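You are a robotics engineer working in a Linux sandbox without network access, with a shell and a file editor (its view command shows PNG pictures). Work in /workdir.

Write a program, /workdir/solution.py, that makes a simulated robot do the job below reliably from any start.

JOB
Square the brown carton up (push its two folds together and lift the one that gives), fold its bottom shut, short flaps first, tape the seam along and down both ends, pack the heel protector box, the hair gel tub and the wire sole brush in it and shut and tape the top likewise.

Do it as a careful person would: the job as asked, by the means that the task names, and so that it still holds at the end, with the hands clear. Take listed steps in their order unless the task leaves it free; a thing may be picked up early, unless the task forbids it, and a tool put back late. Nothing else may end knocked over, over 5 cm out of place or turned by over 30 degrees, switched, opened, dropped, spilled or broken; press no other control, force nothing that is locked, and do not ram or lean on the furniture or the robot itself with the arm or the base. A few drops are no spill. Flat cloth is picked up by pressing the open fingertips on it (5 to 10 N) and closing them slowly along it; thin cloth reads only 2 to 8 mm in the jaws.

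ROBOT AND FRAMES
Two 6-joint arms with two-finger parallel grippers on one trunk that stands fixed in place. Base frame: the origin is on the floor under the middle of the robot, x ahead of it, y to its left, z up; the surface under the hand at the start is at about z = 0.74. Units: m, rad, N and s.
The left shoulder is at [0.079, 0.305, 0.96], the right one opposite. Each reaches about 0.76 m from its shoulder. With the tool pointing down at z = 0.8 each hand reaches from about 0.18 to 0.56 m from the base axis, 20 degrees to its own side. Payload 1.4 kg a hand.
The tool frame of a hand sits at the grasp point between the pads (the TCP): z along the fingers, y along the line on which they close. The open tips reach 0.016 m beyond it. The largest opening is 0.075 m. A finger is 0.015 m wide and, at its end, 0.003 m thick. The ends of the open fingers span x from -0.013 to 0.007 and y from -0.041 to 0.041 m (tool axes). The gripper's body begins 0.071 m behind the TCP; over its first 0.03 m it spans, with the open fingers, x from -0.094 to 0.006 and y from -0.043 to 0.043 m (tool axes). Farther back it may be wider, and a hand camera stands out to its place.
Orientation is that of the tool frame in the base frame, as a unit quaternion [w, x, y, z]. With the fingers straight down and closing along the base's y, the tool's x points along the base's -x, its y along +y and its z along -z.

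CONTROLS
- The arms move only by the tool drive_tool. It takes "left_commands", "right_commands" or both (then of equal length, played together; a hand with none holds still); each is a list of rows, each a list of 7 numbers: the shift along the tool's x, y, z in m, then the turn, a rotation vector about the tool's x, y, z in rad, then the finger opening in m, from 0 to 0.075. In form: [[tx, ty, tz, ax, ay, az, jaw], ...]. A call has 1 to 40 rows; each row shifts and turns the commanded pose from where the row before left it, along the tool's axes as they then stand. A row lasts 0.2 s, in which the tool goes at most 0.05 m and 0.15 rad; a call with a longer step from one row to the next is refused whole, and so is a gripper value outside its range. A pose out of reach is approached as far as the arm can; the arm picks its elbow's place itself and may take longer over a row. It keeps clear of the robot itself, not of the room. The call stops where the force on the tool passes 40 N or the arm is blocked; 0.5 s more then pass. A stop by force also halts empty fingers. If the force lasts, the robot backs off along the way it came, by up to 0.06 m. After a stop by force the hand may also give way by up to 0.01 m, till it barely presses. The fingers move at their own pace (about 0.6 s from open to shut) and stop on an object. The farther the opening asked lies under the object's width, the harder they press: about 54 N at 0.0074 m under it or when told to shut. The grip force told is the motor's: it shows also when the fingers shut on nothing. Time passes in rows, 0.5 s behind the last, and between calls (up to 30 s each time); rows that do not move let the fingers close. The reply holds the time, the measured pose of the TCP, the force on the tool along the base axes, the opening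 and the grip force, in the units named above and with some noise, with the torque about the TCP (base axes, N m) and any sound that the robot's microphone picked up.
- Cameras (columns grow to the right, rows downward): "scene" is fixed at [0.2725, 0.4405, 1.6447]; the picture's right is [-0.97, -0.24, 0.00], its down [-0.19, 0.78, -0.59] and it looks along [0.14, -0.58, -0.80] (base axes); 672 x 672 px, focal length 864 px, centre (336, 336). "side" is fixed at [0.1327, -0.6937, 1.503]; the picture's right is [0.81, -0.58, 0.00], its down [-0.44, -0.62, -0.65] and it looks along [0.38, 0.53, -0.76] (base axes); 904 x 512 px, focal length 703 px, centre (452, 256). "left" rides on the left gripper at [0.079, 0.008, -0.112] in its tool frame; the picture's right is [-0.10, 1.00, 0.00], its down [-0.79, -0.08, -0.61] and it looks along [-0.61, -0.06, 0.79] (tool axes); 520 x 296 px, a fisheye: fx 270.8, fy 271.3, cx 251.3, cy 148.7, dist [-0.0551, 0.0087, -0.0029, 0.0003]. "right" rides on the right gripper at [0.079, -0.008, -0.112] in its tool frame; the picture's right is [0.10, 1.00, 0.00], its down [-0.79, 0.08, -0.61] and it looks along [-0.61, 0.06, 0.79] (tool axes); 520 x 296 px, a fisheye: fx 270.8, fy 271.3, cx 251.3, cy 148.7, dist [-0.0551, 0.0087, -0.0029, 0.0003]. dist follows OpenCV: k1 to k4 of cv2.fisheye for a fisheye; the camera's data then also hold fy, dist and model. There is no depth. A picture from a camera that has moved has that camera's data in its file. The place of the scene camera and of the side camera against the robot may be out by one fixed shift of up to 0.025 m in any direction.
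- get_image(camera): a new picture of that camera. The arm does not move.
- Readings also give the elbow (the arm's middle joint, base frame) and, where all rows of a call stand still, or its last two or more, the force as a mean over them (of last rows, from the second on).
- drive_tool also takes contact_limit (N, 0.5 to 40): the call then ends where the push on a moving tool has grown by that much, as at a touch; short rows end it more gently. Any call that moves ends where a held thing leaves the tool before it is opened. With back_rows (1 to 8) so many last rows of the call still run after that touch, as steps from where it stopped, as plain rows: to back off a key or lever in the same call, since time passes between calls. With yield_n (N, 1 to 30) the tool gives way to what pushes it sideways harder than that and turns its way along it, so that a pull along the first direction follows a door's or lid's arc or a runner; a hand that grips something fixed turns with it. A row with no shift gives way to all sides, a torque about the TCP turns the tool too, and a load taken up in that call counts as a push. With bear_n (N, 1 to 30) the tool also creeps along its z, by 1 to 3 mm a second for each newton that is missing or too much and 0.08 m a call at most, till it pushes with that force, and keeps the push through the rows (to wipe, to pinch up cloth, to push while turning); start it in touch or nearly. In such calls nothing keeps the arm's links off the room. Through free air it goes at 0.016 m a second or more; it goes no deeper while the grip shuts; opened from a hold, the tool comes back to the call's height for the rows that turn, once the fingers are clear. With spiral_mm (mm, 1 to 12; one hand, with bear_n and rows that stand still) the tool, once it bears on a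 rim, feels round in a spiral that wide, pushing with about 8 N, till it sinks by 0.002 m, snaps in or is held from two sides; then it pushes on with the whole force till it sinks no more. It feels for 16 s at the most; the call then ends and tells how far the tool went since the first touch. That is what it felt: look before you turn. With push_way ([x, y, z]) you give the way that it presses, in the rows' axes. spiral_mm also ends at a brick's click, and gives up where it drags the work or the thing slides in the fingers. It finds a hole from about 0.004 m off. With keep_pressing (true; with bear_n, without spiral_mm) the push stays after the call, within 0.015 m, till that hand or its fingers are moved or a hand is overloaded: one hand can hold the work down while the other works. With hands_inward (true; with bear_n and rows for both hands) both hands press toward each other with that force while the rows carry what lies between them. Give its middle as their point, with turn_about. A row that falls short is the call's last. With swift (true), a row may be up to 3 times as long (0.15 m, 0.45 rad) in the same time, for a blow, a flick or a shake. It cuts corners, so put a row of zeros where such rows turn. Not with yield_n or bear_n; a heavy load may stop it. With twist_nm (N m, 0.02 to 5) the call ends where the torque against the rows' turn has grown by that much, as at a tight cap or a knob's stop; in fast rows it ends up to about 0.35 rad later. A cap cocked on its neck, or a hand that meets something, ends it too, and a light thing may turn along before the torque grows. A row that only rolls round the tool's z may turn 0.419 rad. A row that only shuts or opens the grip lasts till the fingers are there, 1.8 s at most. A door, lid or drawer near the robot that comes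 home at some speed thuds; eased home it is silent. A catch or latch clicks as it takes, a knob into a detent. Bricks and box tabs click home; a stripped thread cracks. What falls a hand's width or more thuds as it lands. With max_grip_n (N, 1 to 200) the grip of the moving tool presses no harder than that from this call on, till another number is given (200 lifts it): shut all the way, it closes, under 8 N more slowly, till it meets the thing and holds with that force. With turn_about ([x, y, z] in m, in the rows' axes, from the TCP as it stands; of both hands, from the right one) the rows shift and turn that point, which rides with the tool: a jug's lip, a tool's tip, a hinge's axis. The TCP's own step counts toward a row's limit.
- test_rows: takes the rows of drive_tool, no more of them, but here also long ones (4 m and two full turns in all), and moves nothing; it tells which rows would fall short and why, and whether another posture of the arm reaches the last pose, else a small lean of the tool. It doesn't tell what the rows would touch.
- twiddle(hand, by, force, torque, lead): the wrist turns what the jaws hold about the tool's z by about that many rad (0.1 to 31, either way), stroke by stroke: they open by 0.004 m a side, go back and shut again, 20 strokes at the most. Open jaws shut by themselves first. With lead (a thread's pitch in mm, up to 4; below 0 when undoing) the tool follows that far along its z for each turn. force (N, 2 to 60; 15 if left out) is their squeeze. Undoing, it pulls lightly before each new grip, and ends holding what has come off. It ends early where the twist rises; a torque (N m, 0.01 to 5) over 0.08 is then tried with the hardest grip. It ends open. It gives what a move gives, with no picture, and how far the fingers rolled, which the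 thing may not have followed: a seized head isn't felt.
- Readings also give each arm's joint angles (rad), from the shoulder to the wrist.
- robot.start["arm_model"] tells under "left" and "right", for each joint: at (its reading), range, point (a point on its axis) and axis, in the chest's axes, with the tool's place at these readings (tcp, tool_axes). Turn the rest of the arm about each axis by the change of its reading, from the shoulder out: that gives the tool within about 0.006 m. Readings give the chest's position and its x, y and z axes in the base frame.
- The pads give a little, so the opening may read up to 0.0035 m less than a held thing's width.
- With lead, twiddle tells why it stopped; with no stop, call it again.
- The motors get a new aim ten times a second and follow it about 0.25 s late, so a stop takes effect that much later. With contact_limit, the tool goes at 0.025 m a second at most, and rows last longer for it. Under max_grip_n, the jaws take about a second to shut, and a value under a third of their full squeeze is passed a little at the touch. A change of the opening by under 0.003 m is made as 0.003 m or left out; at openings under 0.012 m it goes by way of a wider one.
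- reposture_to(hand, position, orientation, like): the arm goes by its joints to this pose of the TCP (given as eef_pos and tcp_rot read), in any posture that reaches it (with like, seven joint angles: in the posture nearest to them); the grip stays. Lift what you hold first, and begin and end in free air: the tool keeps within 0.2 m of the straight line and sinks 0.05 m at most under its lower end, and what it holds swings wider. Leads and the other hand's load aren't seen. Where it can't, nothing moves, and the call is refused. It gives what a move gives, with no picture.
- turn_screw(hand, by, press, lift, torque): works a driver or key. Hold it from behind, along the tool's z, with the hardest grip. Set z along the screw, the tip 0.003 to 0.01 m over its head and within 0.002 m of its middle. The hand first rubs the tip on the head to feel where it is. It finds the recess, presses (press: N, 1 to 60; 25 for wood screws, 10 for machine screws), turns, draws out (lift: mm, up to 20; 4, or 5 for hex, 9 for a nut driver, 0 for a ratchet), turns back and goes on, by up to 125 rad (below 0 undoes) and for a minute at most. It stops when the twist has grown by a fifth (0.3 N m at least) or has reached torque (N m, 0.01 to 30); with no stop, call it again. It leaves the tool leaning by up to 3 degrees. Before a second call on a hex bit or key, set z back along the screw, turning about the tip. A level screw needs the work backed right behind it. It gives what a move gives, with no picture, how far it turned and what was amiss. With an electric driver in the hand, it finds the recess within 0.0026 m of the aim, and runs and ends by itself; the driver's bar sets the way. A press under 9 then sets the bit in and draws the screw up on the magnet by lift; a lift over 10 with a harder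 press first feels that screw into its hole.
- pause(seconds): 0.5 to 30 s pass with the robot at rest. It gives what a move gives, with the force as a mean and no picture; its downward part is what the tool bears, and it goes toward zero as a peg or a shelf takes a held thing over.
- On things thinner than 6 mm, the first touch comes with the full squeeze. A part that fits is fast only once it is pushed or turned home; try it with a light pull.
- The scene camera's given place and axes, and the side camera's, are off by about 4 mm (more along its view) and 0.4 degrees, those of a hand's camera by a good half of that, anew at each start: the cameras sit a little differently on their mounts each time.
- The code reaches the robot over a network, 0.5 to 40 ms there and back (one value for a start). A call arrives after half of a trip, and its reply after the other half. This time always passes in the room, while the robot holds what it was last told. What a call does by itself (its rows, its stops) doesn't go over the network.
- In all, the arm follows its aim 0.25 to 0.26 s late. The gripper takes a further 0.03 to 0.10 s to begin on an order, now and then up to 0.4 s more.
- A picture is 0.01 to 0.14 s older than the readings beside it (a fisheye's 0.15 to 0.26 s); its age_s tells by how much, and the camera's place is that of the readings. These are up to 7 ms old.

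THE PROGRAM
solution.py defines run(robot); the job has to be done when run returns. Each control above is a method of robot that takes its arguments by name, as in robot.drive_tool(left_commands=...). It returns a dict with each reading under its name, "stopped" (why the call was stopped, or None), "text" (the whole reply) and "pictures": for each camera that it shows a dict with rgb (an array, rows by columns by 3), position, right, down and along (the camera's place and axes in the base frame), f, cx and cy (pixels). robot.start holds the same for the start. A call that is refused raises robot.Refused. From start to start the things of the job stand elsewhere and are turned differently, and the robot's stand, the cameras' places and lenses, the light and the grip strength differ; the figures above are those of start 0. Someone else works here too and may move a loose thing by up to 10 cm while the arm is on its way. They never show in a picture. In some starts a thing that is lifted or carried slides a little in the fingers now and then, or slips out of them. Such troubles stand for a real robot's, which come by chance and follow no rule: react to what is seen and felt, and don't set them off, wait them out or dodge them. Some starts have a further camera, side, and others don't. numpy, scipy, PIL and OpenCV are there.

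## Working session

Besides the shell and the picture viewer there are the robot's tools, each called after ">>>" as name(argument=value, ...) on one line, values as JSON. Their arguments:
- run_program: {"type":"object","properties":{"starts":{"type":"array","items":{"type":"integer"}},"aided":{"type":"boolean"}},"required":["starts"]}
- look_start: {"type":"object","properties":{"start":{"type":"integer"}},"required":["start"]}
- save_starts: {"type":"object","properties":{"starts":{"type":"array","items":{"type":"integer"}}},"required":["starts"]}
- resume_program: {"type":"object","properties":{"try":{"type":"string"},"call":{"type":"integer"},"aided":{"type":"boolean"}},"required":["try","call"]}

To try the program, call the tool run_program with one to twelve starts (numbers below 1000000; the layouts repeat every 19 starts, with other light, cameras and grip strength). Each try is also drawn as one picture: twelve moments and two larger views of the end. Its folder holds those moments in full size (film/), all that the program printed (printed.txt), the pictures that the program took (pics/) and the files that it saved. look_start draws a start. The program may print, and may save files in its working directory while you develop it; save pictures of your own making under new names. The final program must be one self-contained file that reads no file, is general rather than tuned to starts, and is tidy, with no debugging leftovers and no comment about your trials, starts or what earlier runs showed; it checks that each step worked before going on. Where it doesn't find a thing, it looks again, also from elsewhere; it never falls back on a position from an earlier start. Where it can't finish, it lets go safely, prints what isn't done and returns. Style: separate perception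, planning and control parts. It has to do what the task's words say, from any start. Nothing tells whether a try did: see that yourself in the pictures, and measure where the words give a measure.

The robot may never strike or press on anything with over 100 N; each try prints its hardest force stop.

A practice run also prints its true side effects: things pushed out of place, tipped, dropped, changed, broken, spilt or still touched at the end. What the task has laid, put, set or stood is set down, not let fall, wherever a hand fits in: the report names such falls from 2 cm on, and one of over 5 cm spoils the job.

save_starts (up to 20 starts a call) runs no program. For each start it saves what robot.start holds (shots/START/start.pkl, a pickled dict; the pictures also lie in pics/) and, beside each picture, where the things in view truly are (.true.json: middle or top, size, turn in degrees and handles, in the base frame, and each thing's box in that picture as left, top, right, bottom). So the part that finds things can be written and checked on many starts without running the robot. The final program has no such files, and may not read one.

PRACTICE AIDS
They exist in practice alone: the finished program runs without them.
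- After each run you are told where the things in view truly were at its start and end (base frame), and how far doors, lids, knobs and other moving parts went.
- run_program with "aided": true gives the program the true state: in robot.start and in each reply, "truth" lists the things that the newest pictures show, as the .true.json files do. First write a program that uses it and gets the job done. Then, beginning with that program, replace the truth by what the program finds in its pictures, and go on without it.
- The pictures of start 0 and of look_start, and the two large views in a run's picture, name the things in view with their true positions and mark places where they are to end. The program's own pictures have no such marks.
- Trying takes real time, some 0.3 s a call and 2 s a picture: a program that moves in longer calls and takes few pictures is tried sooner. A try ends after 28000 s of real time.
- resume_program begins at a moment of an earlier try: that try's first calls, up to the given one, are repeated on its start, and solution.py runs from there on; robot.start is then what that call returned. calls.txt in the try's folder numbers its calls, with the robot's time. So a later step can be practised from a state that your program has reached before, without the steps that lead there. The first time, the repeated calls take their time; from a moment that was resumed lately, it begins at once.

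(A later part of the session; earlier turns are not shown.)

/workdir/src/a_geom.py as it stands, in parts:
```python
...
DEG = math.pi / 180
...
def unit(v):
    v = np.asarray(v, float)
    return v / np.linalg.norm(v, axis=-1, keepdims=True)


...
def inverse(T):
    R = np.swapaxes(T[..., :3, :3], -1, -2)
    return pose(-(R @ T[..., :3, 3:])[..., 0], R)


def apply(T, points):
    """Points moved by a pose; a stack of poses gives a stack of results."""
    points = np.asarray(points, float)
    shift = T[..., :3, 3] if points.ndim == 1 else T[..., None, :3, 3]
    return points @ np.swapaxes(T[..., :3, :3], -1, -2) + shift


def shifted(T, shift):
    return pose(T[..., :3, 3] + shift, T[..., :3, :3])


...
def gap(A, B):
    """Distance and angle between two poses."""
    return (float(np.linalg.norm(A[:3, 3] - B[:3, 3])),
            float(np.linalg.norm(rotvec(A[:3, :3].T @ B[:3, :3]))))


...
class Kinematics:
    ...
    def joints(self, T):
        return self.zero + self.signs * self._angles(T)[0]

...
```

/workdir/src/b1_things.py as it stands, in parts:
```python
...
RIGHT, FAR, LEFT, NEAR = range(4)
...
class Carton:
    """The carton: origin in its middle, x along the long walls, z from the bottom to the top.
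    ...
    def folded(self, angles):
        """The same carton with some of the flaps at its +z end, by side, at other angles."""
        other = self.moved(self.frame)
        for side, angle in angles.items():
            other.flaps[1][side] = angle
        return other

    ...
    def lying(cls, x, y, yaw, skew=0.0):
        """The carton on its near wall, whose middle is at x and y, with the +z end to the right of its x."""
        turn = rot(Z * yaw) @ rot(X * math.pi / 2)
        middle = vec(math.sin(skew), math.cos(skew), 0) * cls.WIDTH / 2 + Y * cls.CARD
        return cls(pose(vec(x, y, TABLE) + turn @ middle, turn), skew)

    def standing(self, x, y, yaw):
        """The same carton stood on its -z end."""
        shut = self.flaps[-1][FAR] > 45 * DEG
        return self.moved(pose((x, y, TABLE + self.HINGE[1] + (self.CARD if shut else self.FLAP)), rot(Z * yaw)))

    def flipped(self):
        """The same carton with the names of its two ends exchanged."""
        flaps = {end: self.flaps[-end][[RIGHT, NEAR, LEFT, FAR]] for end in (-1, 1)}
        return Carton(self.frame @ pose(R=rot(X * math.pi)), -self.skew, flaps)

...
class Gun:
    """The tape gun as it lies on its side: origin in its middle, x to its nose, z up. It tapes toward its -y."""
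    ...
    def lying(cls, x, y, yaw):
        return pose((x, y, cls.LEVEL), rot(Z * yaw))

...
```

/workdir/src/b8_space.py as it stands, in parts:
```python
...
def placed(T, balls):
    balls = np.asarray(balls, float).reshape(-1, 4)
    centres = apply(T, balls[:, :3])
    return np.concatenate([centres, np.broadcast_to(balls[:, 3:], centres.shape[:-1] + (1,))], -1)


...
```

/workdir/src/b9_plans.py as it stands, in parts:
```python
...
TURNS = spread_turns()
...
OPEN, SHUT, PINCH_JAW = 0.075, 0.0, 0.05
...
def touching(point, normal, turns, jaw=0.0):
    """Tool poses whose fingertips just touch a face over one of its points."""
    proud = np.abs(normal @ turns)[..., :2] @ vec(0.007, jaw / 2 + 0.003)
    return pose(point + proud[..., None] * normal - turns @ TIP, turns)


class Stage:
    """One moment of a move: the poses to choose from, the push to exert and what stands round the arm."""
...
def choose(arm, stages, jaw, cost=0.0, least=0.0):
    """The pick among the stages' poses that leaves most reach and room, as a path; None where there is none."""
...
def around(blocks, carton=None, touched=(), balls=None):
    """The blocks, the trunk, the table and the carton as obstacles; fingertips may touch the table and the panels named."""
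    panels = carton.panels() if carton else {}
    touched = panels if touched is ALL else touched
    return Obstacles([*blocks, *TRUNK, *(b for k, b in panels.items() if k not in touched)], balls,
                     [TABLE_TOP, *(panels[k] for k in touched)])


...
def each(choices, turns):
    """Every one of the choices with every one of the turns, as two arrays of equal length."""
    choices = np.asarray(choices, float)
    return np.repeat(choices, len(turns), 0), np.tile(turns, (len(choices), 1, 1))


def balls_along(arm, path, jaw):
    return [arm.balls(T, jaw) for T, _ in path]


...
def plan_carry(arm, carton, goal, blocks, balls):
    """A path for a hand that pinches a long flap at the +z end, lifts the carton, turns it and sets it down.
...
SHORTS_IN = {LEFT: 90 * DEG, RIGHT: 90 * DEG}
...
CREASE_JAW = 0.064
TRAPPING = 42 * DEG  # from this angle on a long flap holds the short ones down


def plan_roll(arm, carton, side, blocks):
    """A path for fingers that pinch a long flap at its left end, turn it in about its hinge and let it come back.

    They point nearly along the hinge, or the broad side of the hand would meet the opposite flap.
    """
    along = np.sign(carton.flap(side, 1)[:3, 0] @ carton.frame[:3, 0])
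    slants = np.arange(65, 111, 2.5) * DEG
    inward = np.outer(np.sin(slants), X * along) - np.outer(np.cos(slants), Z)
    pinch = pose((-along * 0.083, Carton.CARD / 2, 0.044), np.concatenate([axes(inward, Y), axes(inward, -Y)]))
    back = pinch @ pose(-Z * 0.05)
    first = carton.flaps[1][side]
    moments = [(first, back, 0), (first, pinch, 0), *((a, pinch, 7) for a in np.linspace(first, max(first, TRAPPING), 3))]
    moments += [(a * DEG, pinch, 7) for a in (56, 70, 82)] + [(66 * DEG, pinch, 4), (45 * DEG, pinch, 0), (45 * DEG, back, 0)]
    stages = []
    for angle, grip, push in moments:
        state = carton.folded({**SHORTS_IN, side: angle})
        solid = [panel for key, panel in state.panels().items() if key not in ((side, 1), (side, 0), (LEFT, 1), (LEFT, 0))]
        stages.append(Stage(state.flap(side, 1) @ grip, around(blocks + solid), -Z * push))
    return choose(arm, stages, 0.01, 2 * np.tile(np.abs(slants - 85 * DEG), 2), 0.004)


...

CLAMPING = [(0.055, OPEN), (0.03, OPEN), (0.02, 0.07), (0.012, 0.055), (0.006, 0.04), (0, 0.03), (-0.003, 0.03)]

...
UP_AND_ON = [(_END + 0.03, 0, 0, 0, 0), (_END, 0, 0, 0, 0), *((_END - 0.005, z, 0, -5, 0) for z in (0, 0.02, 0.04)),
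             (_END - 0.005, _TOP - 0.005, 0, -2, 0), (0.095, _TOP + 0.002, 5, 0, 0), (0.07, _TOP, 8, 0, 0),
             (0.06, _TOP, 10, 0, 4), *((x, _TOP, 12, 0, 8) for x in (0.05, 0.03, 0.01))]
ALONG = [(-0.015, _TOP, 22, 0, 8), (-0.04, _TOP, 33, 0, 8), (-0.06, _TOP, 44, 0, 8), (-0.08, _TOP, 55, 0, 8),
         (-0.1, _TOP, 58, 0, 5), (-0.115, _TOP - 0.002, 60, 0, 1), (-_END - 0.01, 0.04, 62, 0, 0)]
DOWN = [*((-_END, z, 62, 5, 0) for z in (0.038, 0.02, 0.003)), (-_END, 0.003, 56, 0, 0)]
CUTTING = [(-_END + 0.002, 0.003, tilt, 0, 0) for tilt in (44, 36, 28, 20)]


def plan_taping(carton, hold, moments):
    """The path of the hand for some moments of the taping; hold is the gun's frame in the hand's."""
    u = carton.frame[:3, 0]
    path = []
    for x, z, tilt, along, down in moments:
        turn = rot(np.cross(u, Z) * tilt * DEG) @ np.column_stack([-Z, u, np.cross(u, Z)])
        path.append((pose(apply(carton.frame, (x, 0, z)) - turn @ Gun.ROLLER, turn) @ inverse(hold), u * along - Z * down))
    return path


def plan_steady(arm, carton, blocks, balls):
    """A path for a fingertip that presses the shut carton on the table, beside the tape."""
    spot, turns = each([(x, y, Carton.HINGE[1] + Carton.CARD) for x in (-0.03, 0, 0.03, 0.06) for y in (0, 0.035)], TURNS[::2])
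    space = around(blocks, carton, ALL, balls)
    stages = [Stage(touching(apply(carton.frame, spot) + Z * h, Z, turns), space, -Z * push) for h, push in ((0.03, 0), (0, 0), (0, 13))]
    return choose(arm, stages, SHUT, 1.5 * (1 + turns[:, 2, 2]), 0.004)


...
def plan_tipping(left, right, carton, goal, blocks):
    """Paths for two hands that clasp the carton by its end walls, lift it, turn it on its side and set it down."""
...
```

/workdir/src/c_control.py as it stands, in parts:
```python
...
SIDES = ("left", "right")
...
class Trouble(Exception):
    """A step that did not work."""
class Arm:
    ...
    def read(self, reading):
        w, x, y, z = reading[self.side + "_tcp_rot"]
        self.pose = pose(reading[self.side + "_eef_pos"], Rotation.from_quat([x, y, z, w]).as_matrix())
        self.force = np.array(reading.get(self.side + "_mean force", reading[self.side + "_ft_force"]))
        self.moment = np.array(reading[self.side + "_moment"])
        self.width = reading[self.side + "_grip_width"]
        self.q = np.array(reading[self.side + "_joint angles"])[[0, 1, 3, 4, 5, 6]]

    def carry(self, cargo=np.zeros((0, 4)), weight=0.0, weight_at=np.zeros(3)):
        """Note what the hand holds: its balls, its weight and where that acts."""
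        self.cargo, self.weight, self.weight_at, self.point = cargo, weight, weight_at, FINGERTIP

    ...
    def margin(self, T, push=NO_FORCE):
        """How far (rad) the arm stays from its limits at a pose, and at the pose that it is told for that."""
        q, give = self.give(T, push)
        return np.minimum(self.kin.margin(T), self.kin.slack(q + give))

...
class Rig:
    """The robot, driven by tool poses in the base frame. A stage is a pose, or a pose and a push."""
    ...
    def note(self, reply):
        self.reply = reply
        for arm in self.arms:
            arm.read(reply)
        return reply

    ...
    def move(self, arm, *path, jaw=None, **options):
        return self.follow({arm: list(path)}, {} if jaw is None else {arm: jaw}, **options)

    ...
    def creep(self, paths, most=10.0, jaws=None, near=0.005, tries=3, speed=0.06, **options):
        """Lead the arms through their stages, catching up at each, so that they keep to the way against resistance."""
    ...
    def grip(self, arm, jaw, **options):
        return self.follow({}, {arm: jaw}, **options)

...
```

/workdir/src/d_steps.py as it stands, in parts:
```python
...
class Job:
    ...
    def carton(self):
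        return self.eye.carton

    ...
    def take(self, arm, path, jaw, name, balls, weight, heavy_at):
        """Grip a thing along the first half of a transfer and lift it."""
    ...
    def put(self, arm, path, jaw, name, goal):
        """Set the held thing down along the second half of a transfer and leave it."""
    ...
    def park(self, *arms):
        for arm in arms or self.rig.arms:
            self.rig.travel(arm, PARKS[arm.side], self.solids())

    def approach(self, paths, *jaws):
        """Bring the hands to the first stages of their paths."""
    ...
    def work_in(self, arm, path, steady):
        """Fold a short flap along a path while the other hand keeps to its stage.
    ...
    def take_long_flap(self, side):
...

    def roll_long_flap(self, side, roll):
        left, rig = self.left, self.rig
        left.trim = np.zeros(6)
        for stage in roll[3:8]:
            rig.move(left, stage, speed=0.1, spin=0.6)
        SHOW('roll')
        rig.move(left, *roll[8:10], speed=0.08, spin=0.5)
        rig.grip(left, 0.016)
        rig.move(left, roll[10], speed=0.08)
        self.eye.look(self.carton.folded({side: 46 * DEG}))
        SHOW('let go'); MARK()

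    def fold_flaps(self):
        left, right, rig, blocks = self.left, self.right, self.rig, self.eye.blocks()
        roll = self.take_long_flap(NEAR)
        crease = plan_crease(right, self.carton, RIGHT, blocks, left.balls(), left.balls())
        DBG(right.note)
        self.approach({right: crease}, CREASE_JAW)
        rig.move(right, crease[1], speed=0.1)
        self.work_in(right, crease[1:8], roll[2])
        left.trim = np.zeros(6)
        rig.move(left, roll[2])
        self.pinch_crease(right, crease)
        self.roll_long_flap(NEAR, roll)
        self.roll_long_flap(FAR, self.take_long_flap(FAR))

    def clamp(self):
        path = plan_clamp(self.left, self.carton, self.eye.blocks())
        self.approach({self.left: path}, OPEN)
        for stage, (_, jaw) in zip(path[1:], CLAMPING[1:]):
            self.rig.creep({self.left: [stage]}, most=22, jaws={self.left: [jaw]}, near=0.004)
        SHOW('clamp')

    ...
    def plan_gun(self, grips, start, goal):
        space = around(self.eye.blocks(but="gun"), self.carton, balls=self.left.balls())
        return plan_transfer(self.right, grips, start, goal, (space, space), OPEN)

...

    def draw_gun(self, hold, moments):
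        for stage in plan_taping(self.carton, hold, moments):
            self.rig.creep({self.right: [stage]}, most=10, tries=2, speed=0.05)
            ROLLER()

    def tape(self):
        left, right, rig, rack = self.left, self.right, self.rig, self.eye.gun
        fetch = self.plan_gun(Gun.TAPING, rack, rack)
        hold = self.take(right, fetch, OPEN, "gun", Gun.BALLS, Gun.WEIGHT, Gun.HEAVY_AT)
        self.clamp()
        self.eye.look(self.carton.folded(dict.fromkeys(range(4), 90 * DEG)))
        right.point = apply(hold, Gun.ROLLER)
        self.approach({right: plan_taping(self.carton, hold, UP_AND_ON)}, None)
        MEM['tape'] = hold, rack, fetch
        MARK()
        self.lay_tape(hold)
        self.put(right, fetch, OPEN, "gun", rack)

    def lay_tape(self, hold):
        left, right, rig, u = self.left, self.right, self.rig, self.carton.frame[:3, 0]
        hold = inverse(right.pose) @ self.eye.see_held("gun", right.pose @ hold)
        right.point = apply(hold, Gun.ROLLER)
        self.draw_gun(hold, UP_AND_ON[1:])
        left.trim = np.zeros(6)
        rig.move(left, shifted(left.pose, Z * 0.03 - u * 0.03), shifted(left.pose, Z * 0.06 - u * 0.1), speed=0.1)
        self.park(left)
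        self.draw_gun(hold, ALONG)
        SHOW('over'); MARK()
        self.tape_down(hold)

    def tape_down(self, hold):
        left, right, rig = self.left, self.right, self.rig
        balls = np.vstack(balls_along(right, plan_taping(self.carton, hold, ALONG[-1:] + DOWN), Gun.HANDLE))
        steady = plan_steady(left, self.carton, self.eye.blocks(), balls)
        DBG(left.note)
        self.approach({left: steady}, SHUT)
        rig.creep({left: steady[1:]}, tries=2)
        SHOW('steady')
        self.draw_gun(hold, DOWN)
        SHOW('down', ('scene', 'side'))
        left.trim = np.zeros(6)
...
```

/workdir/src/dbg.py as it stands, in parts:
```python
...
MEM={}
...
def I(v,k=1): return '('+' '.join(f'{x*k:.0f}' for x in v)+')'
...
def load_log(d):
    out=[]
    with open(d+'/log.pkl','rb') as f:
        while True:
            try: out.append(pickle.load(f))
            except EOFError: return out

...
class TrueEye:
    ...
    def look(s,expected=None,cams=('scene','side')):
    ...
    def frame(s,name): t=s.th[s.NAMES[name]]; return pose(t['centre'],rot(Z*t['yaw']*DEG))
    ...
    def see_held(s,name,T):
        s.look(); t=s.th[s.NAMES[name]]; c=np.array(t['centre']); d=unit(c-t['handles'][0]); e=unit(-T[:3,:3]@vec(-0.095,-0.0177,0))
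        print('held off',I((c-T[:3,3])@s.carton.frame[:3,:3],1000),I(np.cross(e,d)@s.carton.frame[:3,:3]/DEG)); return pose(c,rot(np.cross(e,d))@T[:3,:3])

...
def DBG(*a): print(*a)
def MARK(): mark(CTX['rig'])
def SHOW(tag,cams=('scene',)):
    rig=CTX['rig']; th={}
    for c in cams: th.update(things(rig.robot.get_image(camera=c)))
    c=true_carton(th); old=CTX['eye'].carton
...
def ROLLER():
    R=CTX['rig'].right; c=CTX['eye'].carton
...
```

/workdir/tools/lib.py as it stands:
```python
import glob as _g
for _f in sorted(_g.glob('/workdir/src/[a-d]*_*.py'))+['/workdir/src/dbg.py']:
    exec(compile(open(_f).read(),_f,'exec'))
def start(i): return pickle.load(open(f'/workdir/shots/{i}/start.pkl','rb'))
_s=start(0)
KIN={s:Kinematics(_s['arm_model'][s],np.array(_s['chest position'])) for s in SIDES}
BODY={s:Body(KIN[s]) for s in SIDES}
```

View /workdir/tmp/a.png

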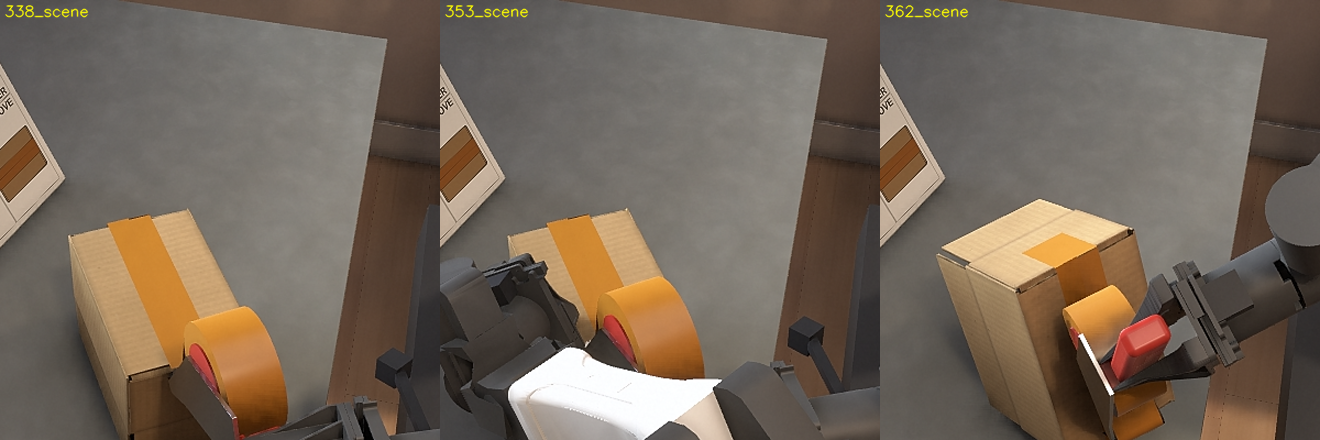

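```bash
cd /workdir; cat > tmp/t.py <<'E'
exec(open('/workdir/tools/lib.py').read())
import glob
rows=[]
for d in sorted(glob.glob('runs/0[4-6]*')):
    try: Lg=load_log(d)
    except Exception: continue
    dirty=False
    for i,e in enumerate(Lg):
        if e['stop'] and d[5:8]!='067': dirty=True
        if dirty or e['stop'] or not i: continue
        for s in SIDES:
            a=e[s]; b=Lg[i-1][s]; dq=KIN[s].joints(a['told'])-a['q']
            moved=gap(a['told'],b['told'])
            if moved[0]>0.002: rows.append((s,dq,d[5:8],e['t'],round(gap(a['told'],a['pose'])[0]*1000),round(moved[0]*1000),round(gap(a['pose'],b['pose'])[0]*1000),I(a['F']),I(a['told'][:3,3]-a['pose'][:3,3],1000)))
for key,name in ((lambda r:-r[4],'dist'),(lambda r:-r[1][3],'j4'),(lambda r:-r[1][1],'j2')):
    print(name)
    for r in sorted([r for r in rows if r[0]=='left'],key=key)[:7]: print(' ',I(r[1]/DEG),*r[2:])
E
python3 tmp/t.py
```

```text
dist
  (-0 7 4 8 -6 -1) 057 118.1 126 8 2 (-4 7 18) (-46 47 -108)
  (-0 7 4 7 -6 -1) 057 117.3 121 21 2 (-5 9 18) (-41 41 -107)
  (7 1 -3 -14 -14 5) 045 37.5 116 46 3 (4 23 4) (-41 -97 47)
  (7 0 -3 -13 -14 4) 045 62.1 116 46 3 (-4 29 5) (-43 -97 47)
  (7 0 -2 -13 -14 5) 046 37.2 114 46 3 (-1 26 4) (-41 -95 48)
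  (7 -0 -2 -13 -13 4) 044 34.5 113 93 7 (13 15 -0) (-40 -93 50)
  (-0 8 4 4 5 -1) 063 157.3 112 38 2 (-4 5 21) (-10 43 -103)
j4
  (-0 2 2 11 -1 -0) 067 167.1 81 6 2 (0 -0 6) (-13 26 -76)
  (0 3 2 10 1 0) 067 200.5 86 15 18 (0 0 8) (-17 22 -82)
  (-0 3 2 10 -0 -0) 067 151.9 82 85 4 (-0 1 9) (-11 27 -76)
  (-0 3 2 10 1 1) 067 201.6 84 10 13 (-0 2 9) (-14 23 -80)
  (-0 5 2 9 2 2) 060 115.2 105 20 2 (-2 3 12) (-24 46 -91)
  (-0 3 2 9 1 1) 067 202.7 82 10 11 (1 -1 6) (-12 21 -79)
  (0 3 2 9 1 -1) 067 199.2 86 19 18 (1 1 7) (-20 21 -81)
j2
  (-0 8 4 4 5 -1) 063 157.3 112 38 2 (-4 5 21) (-10 43 -103)
  (-0 7 4 5 6 -1) 063 158.1 112 11 4 (-2 4 20) (-8 50 -100)
  (-0 7 4 7 -6 -1) 057 117.3 121 21 2 (-5 9 18) (-41 41 -107)
  (-0 7 4 8 -6 -1) 057 118.1 126 8 2 (-4 7 18) (-46 47 -108)
  (-0 6 3 5 -6 -1) 057 116.4 103 13 2 (-7 10 16) (-32 30 -93)
  (-0 6 3 4 -5 -0) 057 115.4 92 26 3 (-2 5 17) (-25 23 -86)
  (0 5 3 6 -5 5) 062 160.2 96 16 42 (-3 5 20) (-36 20 -86)
```

```bash
cd /workdir; python3 - <<'E'
p='/workdir/src/b9_plans.py'; s=open(p).read()
s=s.replace("(-_END - 0.01, 0.04, 62, 0, 0)]","(-_END - 0.01, 0.04, 62, 0, 0), (-_END - 0.006, 0.018, 62, 0, 0)]")
s=s.replace("for z in (0.038, 0.02, 0.003)), (-_END, 0.003, 56, 0, 0)]","for z in (0.018, 0.008, -0.002)), (-_END, -0.002, 56, 0, 0)]")
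s=s.replace("(-_END + 0.002, 0.003, tilt","(-_END + 0.002, -0.002, tilt")
open(p,'w').write(s)
E
cat > tmp/t.py <<'E'
exec(open('/workdir/tools/lib.py').read())
class Rb: start=start(0)
rig=Rig(Rb); L,R=rig.arms
hold=inverse(Gun.TAPING[0])
base=Carton.lying(0.4,-0.2,0)
R.carry(placed(hold,Gun.BALLS),3.6,apply(hold,Gun.HEAVY_AT)); R.point=apply(hold,Gun.ROLLER)
f=lambda p,arm:(f'{arm.note[0]*100:.0f}/{arm.note[1]*1000:.0f}' if p else '--')
for x,y,a in [(0.43,-0.19,-57),(0.44,-0.22,-50),(0.44,-0.22,-56),(0.46,-0.22,-56)]:
  s=f'{x} {y} {a}'
  for shut in (0,1):
    c=base.standing(x,y,a*DEG)
    if shut: c.flaps[-1][:]=90*DEG; c=c.standing(x,y,a*DEG)
    c=c.folded(dict.fromkeys(range(4),90*DEG)); s+=' |'
    for k in range(5): s+=' '+f(plan_steady(L,c,[],np.vstack(balls_along(R,plan_taping(c,hold,ALONG[-1:]+DOWN+CUTTING[:k]),0.022))),L)
  print(s)
E
python3 tmp/t.py
```

```text
0.43 -0.19 -57 | 20/20 59/22 59/18 41/18 57/16 | 27/21 29/20 29/18 29/15 60/18
0.44 -0.22 -50 | 20/22 66/23 50/26 49/20 49/19 | 31/23 50/24 67/23 44/22 30/25
0.44 -0.22 -56 | 62/22 62/22 62/20 44/15 62/14 | 45/20 42/18 46/26 46/18 60/19
0.46 -0.22 -56 | 59/19 56/19 56/19 56/16 55/9 | 20/21 42/24 42/19 42/19 60/14
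```

```bash
cd /workdir; awk '/^def plan_fold/{f=1} /^CLAMPING|^def plan_brace|^def plan_roll|^def plan_crease/{f=0} /^def plan_right_flap/{f=1} f' exp/old_b9_ctx8.py
```

```text
def plan_fold(arm, carton, side, spots, blocks, others):
    """A path for a fingertip that folds a flap in, turning a little with it, and then leaves it.

    Each spot is an angle of the flap, with the tip's place along the hinge and its distance from the hinge.
    For each of the nine steps, others holds the balls of the other arm.
    """
    angles = np.linspace(min(carton.flaps[1][side], spots[-1][0]), spots[-1][0], 9)
    stages, into = [], []
    for angle, off, balls in zip([angles[0], *angles], [0.014] + [0] * 9, [others[0], *others]):
        state = carton.folded({side: angle})
        flap = state.flap(side, 1)
        turns = rot(flap[:3, 0] * 0.3 * (angle - angles[4])) @ TURNS
        x, z = (np.interp(angle, *np.transpose(spots)[[0, k]]) for k in (1, 2))
        point = apply(flap, vec(x * np.sign(flap[:3, 0] @ carton.frame[:3, 1 - side % 2]), Carton.CARD + off, z))
        touched = [(side, 0)] + [(k, 1) for k in range(4) if k == side or state.flaps[1][k] > 70 * DEG]
        stages.append(Stage(touching(point, flap[:3, 1], turns), around(blocks, state, touched, balls)))
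        into.append(-turns[:, :, 2] @ flap[:3, 1])
    stages = [Stage(stages[0].poses @ pose(-Z * 0.035), stages[0].space), *stages,
              stages[-4], Stage(shifted(stages[-4].poses, Z * 0.04), stages[-4].space)]
    glancing = np.where(np.min(into, 0) < 0.1, np.inf, 2 * np.maximum(0, 0.3 - np.array(into)).mean(0))
    return choose(arm, stages, SHUT, glancing, -0.002)


def plan_right_flap(arm, carton, blocks, balls):
    """A path for open fingers that fold the right flap in and then hold both short flaps down.

    The hand leans: its lower finger folds the right flap and its upper one lands on the left flap. It starts near the far
    wall, which is held, or the sleeve would shear and jam the flap.
    """
    u, f = carton.frame[:3, 0], carton.frame[:3, 1]
    turns = np.array([rot(Z * yaw) @ rot(u * pitch) @ rot(f * lean) @ axes(-Z, u * sign) for sign in (1, -1)
                      for yaw in np.array([-12, -6, 0, 6, 12]) * DEG for pitch in np.arange(-30, 51, 5) * DEG
                      for lean in np.array([25, 30]) * DEG])
    aside, turns = each([-0.01, 0, 0.01, 0.02, 0.03], turns)
    lower = turns[:, :, 1] * np.sign(turns[:, :, 1] @ u)[:, None] * (OPEN / 2 + 0.002)
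    stages = []
    for angle, off, corner in ((0, 0.02, 1), (0, 0, 1), (20, 0, 1), (40, 0, 1), (60, 0, 1), (80, 0, 0.6), (100, 0, 0.2)):
        state = carton.folded({RIGHT: max(angle * DEG, carton.flaps[1][RIGHT])})
        flap = state.flap(RIGHT, 1)
        along = flap[:3, 0] * np.sign(flap[:3, 0] @ f)
        point = apply(flap, (0, Carton.CARD + 0.002 + off, 0.049)) + np.outer(corner * -0.01 + (1 - corner) * aside, along)
        stages.append(Stage(pose(point - lower - turns @ TIP, turns), around(blocks, state, [(RIGHT, 1), (LEFT, 1)], balls)))
    held = carton.folded({LEFT: 95 * DEG, RIGHT: 130 * DEG})
    for x, z, near in ((-0.03, 0.02, 0), (-0.048, 0.02, 0), (-0.048, -0.002, 0), (-0.048, -0.002, TRAPPING)):
        upper = apply(carton.frame, (x, 0, Carton.HINGE[0] + z)) + np.outer(aside, f)
        stages.append(Stage(pose(upper + lower - turns @ TIP, turns), around(blocks, held.folded({NEAR: near}), [(LEFT, 1), (RIGHT, 1)], balls)))
    stages.append(Stage(stages[-1].poses @ pose(-Z * 0.08), stages[-1].space))
    return choose(arm, stages, OPEN, 10 * np.abs(aside), -0.004)
```

```bash
cd /workdir; cp src/b9_plans.py exp/old_b9_ctx9.py; cp src/d_steps.py exp/old_d_ctx9.py; python3 - <<'E'
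p='/workdir/src/b9_plans.py'; s=open(p).read()
a=s.index("CLAMPING = ")
s=s[:a]+'''def plan_tuck(arm, carton, blocks, early, late):
    """A path for a fingertip that folds the right flap in and keeps it down while the near flap is turned over it.

    The balls of the other arm are given for the time before and the time after the short flap is down.
    """
    aside, turns = each((0.015, 0.025), TURNS[TURNS[:, 2, 2] < -0.6])

    def stage(angle, off, near, balls):
        state = carton.folded({RIGHT: angle, NEAR: near})
        flap = state.flap(RIGHT, 1)
        share = np.clip(angle / (80 * DEG), 0, 1)
        point = apply(flap, (0, Carton.CARD + off, 0.047)) + np.outer(share * aside, carton.frame[:3, 1])
        return Stage(touching(point, flap[:3, 1], turns), around(blocks, state, [(RIGHT, 1)], balls))

    angles = np.linspace(min(carton.flaps[1][RIGHT], 80 * DEG), 102 * DEG, 7)
    stages = [stage(a, off, 0, early) for a, off in zip([angles[0], *angles], [0.018] + [0] * 7)]
    stages += [stage(angles[-1], 0, near * DEG, late) for near in (45, 80)]
    stages.append(Stage(shifted(stages[-1].poses, Z * 0.08), stages[-1].space))
    stages.insert(0, Stage(shifted(stages[0].poses, Z * 0.03 + carton.frame[:3, 0] * 0.01), stages[0].space))
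    return choose(arm, stages, SHUT, 1 + turns[:, 2, 2], 0.002)


'''+s[a:]
s=s.replace('''    moments = [(first, back, 0), (first, pinch, 0), *((a, pinch, 7) for a in np.linspace(first, max(first, TRAPPING), 3))]
    moments += [(a * DEG, pinch, 7) for a in (56, 70, 82)] + [(66 * DEG, pinch, 4), (45 * DEG, pinch, 0), (45 * DEG, back, 0)]
''','''    moments = [(first, back, 0), (first, pinch, 0), (first, pinch, 5)]
    moments += [(a, pinch, 7) for a in np.linspace(first, 82 * DEG, 6)[1:]]
    moments += [(66 * DEG, pinch, 4), (42 * DEG, pinch, 0), (42 * DEG, back, 0)]
''').replace("TRAPPING = 42 * DEG  # from this angle on a long flap holds the short ones down\n","")
open(p,'w').write(s)
p='/workdir/src/d_steps.py'; s=open(p).read()
a=s.index("    def roll_long_flap"); b=s.index("    def clamp")
s=s[:a]+'''    def roll_long_flap(self, side, roll):
        left, rig = self.left, self.rig
        left.trim = np.zeros(6)
        rig.move(left, *roll[3:8], roll[7], roll[7], *roll[8:10], speed=0.1, spin=0.5)
        rig.grip(left, 0.016)
        rig.move(left, roll[10], speed=0.08)
        self.eye.look(self.carton.folded({side: 40 * DEG}))
        SHOW('let go')

    def fold_flaps(self):
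        left, right, rig, blocks = self.left, self.right, self.rig, self.eye.blocks()
        roll = self.take_long_flap(NEAR)
        tuck = plan_tuck(right, self.carton, blocks, left.balls(), np.vstack(balls_along(left, roll[3:], 0.016)))
        DBG(right.note)
        self.approach({right: tuck}, SHUT)
        rig.move(right, tuck[1], speed=0.1)
        self.work_in(right, tuck[1:9], roll[2])
        SHOW('tucked')
        self.roll_long_flap(NEAR, roll)
        right.trim = np.zeros(6)
        rig.move(right, tuck[-1], speed=0.12)
        self.park(right)
        self.eye.look(self.carton.folded(SHORTS_IN))
        SHOW('trapped'); MARK()
        self.roll_long_flap(FAR, self.take_long_flap(FAR))

'''+s[b:]
a=s.index("    def draw_gun"); 
s=s[:a]+'''    def draw_gun(self, hold, moments):
        """Lead the roller through some moments. Returns the hold, corrected by where the last of them was felt."""
        right = self.right
        for stage in plan_taping(self.carton, hold, moments):
            self.rig.creep({right: [stage]}, most=10, tries=2, speed=0.05)
            ROLLER()
        if not right.push.any():
            return hold
        way = unit(right.push)
        short = way * (way @ (apply(right.aim, right.point) - apply(right.pose, right.point)))
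        return inverse(right.pose) @ shifted(right.pose @ hold, short)

    def tape(self):
        left, right, rig, rack = self.left, self.right, self.rig, self.eye.gun
        fetch = self.plan_gun(Gun.TAPING, rack, rack)
        hold = self.take(right, fetch, OPEN, "gun", Gun.BALLS, Gun.WEIGHT, Gun.HEAVY_AT)
        self.clamp()
        self.eye.look(self.carton.folded(dict.fromkeys(range(4), 90 * DEG)))
        right.point = apply(hold, Gun.ROLLER)
        self.approach({right: plan_taping(self.carton, hold, UP_AND_ON)}, None)
        MEM['tape'] = hold, rack, fetch
        MARK()
        self.lay_tape(hold)
        self.put(right, fetch, OPEN, "gun", rack)

    def lay_tape(self, hold):
        left, right, rig, u = self.left, self.right, self.rig, self.carton.frame[:3, 0]
        hold = inverse(right.pose) @ self.eye.see_held("gun", right.pose @ hold)
        right.point = apply(hold, Gun.ROLLER)
        self.draw_gun(hold, UP_AND_ON[1:])
        left.trim = np.zeros(6)
        rig.move(left, shifted(left.pose, Z * 0.03 - u * 0.03), shifted(left.pose, Z * 0.06 - u * 0.1), speed=0.1)
        self.park(left)
        hold = self.draw_gun(hold, ALONG)
        right.point = apply(hold, Gun.ROLLER)
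        self.draw_gun(hold, OVER)
        MEM['hold'] = hold; SHOW('over'); MARK()
        self.tape_down(hold)

    def tape_down(self, hold):
        left, right, rig = self.left, self.right, self.rig
        balls = np.vstack(balls_along(right, plan_taping(self.carton, hold, OVER[-1:] + DOWN + CUTTING[:-1]), Gun.HANDLE))
        steady = plan_steady(left, self.carton, self.eye.blocks(), balls)
        DBG(left.note)
        self.approach({left: steady}, SHUT)
        rig.creep({left: steady[1:]}, tries=2)
        hold = self.draw_gun(hold, DOWN)
        right.point = apply(hold, Gun.ROLLER)
        SHOW('down')
        for stage in plan_taping(self.carton, hold, CUTTING):
            rig.creep({right: [stage]}, tries=1, speed=0.05)
            ROLLER()
            if "snap" in rig.reply["text"]:
                break
        else:
            raise Trouble("the tape is not cut")
        right.trim = left.trim = np.zeros(6)
        rig.move(right, shifted(right.aim, -self.carton.frame[:3, 0] * 0.03), speed=0.06)
        rig.move(left, steady[0], speed=0.1)
        self.park(left)
        SHOW('cut')
'''
open(p,'w').write(s)
p='/workdir/src/b9_plans.py'; s=open(p).read()
a=s.index("ALONG = "); b=s.index("def plan_taping")
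s=s[:a]+'''ALONG = [(x, _TOP, tilt, 0, 8) for x, tilt in ((-0.015, 22), (-0.04, 33), (-0.06, 44), (-0.08, 55))]
OVER = [(-0.097, _TOP, 58, 0, 5), (-0.115, _TOP - 0.002, 60, 0, 1), (-_END - 0.01, 0.04, 62, 0, 0), (-_END - 0.006, 0.022, 62, 0, 0)]
DOWN = [(-_END, z, 62, 5, 0) for z in (0.022, 0.011, 0)]
CUTTING = [(-_END, 0, tilt, 2, 0) for tilt in (52, 44, 36, 28, 20)]


'''+s[b:]
open(p,'w').write(s)
E
cat > tmp/t.py <<'E'
exec(open('/workdir/tools/lib.py').read())
import time
class Rb: start=start(0)
rig=Rig(Rb); L,R=rig.arms
base=Carton.lying(0.4,-0.2,0)
f=lambda p,arm:(f'{arm.note[0]*100:.0f}/{arm.note[1]*1000:.0f}' if p else '--')
for x,y,a in [(0.43,-0.19,-57),(0.44,-0.22,-50),(0.44,-0.22,-56),(0.46,-0.22,-56),(0.46,-0.24,-62)]:
  s=f'{x} {y} {a}'
  for shut in (0,1):
    c=base.standing(x,y,a*DEG)
    if shut: c.flaps[-1][:]=90*DEG; c=c.standing(x,y,a*DEG)
    c=c.folded({LEFT:90*DEG,RIGHT:17*DEG}); roll=plan_roll(L,c,NEAR,[]); t=time.time()
    p=plan_tuck(R,c,[],L.balls(roll[2][0],0.004),np.vstack(balls_along(L,roll[3:],0.016)))
    s+=' | '+f(p,R)+(' z'+I(p[0][0][:3,2]@c.frame[:3,:3],100)+' x'+I(p[0][0][:3,0]@c.frame[:3,:3],100) if p else '')+f' {time.time()-t:.1f}s'
  print(s)
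print('tipping')
c=base.standing(0.44,-0.21,-56*DEG).folded(dict.fromkeys(range(4),90*DEG))
for x,y in ((0.42,-0.22),(0.46,-0.22),(0.5,-0.22)):
  s=f'{x} {y}'
  for a in (-70,-80,-90,-100,-110,-120):
    ly=Carton.lying(x,y,a*DEG); ly.flaps=c.flipped().flaps
    p=plan_tipping(L,R,c,ly.flipped().frame,[])
    s+=f' | {a}: '+(f(p,L)+' '+f(p,R) if p else '--')
    q=plan_carry(L,ly,ly.standing(0.46,-0.22,-56*DEG).frame,[],None); s+=' up '+f(q,L)
  print(s)
E
python3 tmp/t.py
```

```text
0.43 -0.19 -57 | 36/9 z(44 9 -89) x(-90 7 -44) 1.3s | 29/11 z(-7 14 -99) x(95 -30 -11) 1.2s
0.44 -0.22 -50 | 37/10 z(45 4 -89) x(-88 18 -44) 1.0s | 32/11 z(30 -8 -95) x(-72 63 -28) 1.2s
0.44 -0.22 -56 | 39/10 z(45 9 -89) x(-89 9 -44) 1.0s | 50/10 z(28 12 -95) x(-94 -17 -30) 1.2s
0.46 -0.22 -56 | 35/10 z(45 9 -89) x(-89 9 -44) 0.9s | 45/10 z(28 12 -95) x(-94 -17 -30) 1.2s
0.46 -0.24 -62 | 56/9 z(21 40 -89) x(-18 -88 -44) 0.9s | 48/10 z(27 15 -95) x(-91 -27 -30) 1.1s
tipping
0.42 -0.22 | -70: -- up 53/3 | -80: -- up 40/6 | -90: 22/19 7/20 up 37/9 | -100: 8/20 10/20 up 27/15 | -110: -- up 32/28 | -120: -- up 40/28
0.46 -0.22 | -70: -- up 49/18 | -80: -- up 49/20 | -90: -- up 43/23 | -100: 11/10 10/20 up 38/28 | -110: -- up 39/28 | -120: -- up 49/28
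0.5 -0.22 | -70: -- up 49/26 | -80: -- up 49/28 | -90: -- up 47/28 | -100: -- up 44/28 | -110: -- up 47/28 | -120: -- up 49/28
```

```bash
cd /workdir; python3 - <<'E'
p='/workdir/src/b9_plans.py'; s=open(p).read()
s=s.replace("""    return choose(arm, stages, SHUT, 1 + turns[:, 2, 2], 0.002)
""","""    facing = -turns[:, :, 2] @ carton.flap(RIGHT, 1, angles[0])[:3, 1]
    return choose(arm, stages, SHUT, np.where(facing > 0.05, 1 + turns[:, 2, 2], np.inf), 0.002)
""")
open(p,'w').write(s)
E
cat > tmp/t.py <<'E'
exec(open('/workdir/tools/lib.py').read())
import time
class Rb: start=start(0)
rig=Rig(Rb); L,R=rig.arms
base=Carton.lying(0.4,-0.2,0)
f=lambda p,arm:(f'{arm.note[0]*100:.0f}/{arm.note[1]*1000:.0f}' if p else '--')
for x,y,a in [(0.44,-0.22,-50),(0.44,-0.22,-56),(0.46,-0.24,-62)]:
  s=f'{x} {y} {a}'
  for shut in (0,1):
    c=base.standing(x,y,a*DEG)
    if shut: c.flaps[-1][:]=90*DEG; c=c.standing(x,y,a*DEG)
    c=c.folded({LEFT:90*DEG,RIGHT:17*DEG}); roll=plan_roll(L,c,NEAR,[]); t=time.time()
    p=plan_tuck(R,c,[],L.balls(roll[2][0],0.004),np.vstack(balls_along(L,roll[3:],0.016)))
    s+=' | '+f(p,R)+(' z'+I(p[0][0][:3,2]@c.frame[:3,:3],100)+' x'+I(p[0][0][:3,0]@c.frame[:3,:3],100) if p else '')+f' {time.time()-t:.1f}s'
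  print(s)
for c0 in ((0.44,-0.21,-56),(0.43,-0.19,-50)):
 c=base.standing(c0[0],c0[1],c0[2]*DEG).folded(dict.fromkeys(range(4),90*DEG))
 for x,y in ((0.39,-0.12),(0.39,-0.2),(0.39,-0.26),(0.44,-0.12),(0.44,-0.18)):
  s=f'{x} {y}'
  for a in (-80,-90,-100,-110):
    ly=Carton.lying(x,y,a*DEG); ly.flaps=c.flipped().flaps
    p=plan_tipping(L,R,c,ly.flipped().frame,[])
    s+=f' | {a}: '+(f(p,L)+' '+f(p,R) if p else '--')
    if p and a==-100 and y==-0.2: print([ 'z'+I(p[k][1][0][:3,2]@c.frame[:3,:3],100)+'y'+I(p[k][1][0][:3,1]@c.frame[:3,:3],100)+I([k.margin(*t) for t in p[k]],100)+I(k.kin.joints(p[k][2][0])/DEG)+I(k.kin.joints(p[k][-3][0])/DEG) for k in (L,R)])
  print(s)
E
python3 tmp/t.py
```

```text
0.44 -0.22 -50 | 53/9 z(14 43 -89) x(12 -90 -42) 0.4s | 52/9 z(20 24 -95) x(-79 -54 -30) 0.5s
0.44 -0.22 -56 | 52/9 z(9 44 -89) x(-5 -89 -45) 0.3s | 29/10 z(9 13 -99) x(-98 -18 -11) 0.5s
0.46 -0.24 -62 | 56/9 z(21 40 -89) x(-18 -88 -44) 0.3s | 51/10 z(-13 43 -89) x(0 -90 -44) 0.6s
0.39 -0.12 | -80: 31/24 10/20 | -90: 30/22 15/20 | -100: 10/20 25/19 | -110: --
['z(91 26 -31)y(0 77 64)(59 65 57 66 92 104 95 67 41 19 19 23 23)(62 35 125 -51 111 -35)(30 79 39 59 15 -34)', 'z(-59 76 -28)y(-0 34 94)(15 26 26 24 37 45 42 35 26 14 37 40 34)(-23 63 67 67 17 -5)(-25 45 99 65 60 74)']
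0.39 -0.2 | -80: -- | -90: 22/25 10/20 | -100: 19/24 14/20 | -110: --
0.39 -0.26 | -80: -- | -90: -- | -100: 13/19 10/20 | -110: 5/5 15/20
0.44 -0.12 | -80: -- | -90: 29/22 10/20 | -100: -- | -110: --
0.44 -0.18 | -80: -- | -90: 13/19 10/20 | -100: 5/10 11/20 | -110: --
0.39 -0.12 | -80: 32/22 12/20 | -90: 36/21 15/19 | -100: 21/8 26/19 | -110: --
['z(91 26 -31)y(0 77 64)(61 66 59 68 87 98 101 70 43 19 19 23 23)(66 34 127 -50 120 -31)(30 79 39 59 15 -34)', 'z(-50 81 -30)y(-0 34 94)(27 27 26 26 39 52 51 41 28 14 38 41 35)(-20 57 78 50 17 5)(-23 42 100 64 65 77)']
0.39 -0.2 | -80: -- | -90: 22/21 12/20 | -100: 19/22 14/19 | -110: --
0.39 -0.26 | -80: -- | -90: -- | -100: 13/19 12/20 | -110: --
0.44 -0.12 | -80: -- | -90: 29/18 12/20 | -100: -- | -110: --
0.44 -0.18 | -80: -- | -90: 13/19 11/20 | -100: 7/9 12/20 | -110: --
```

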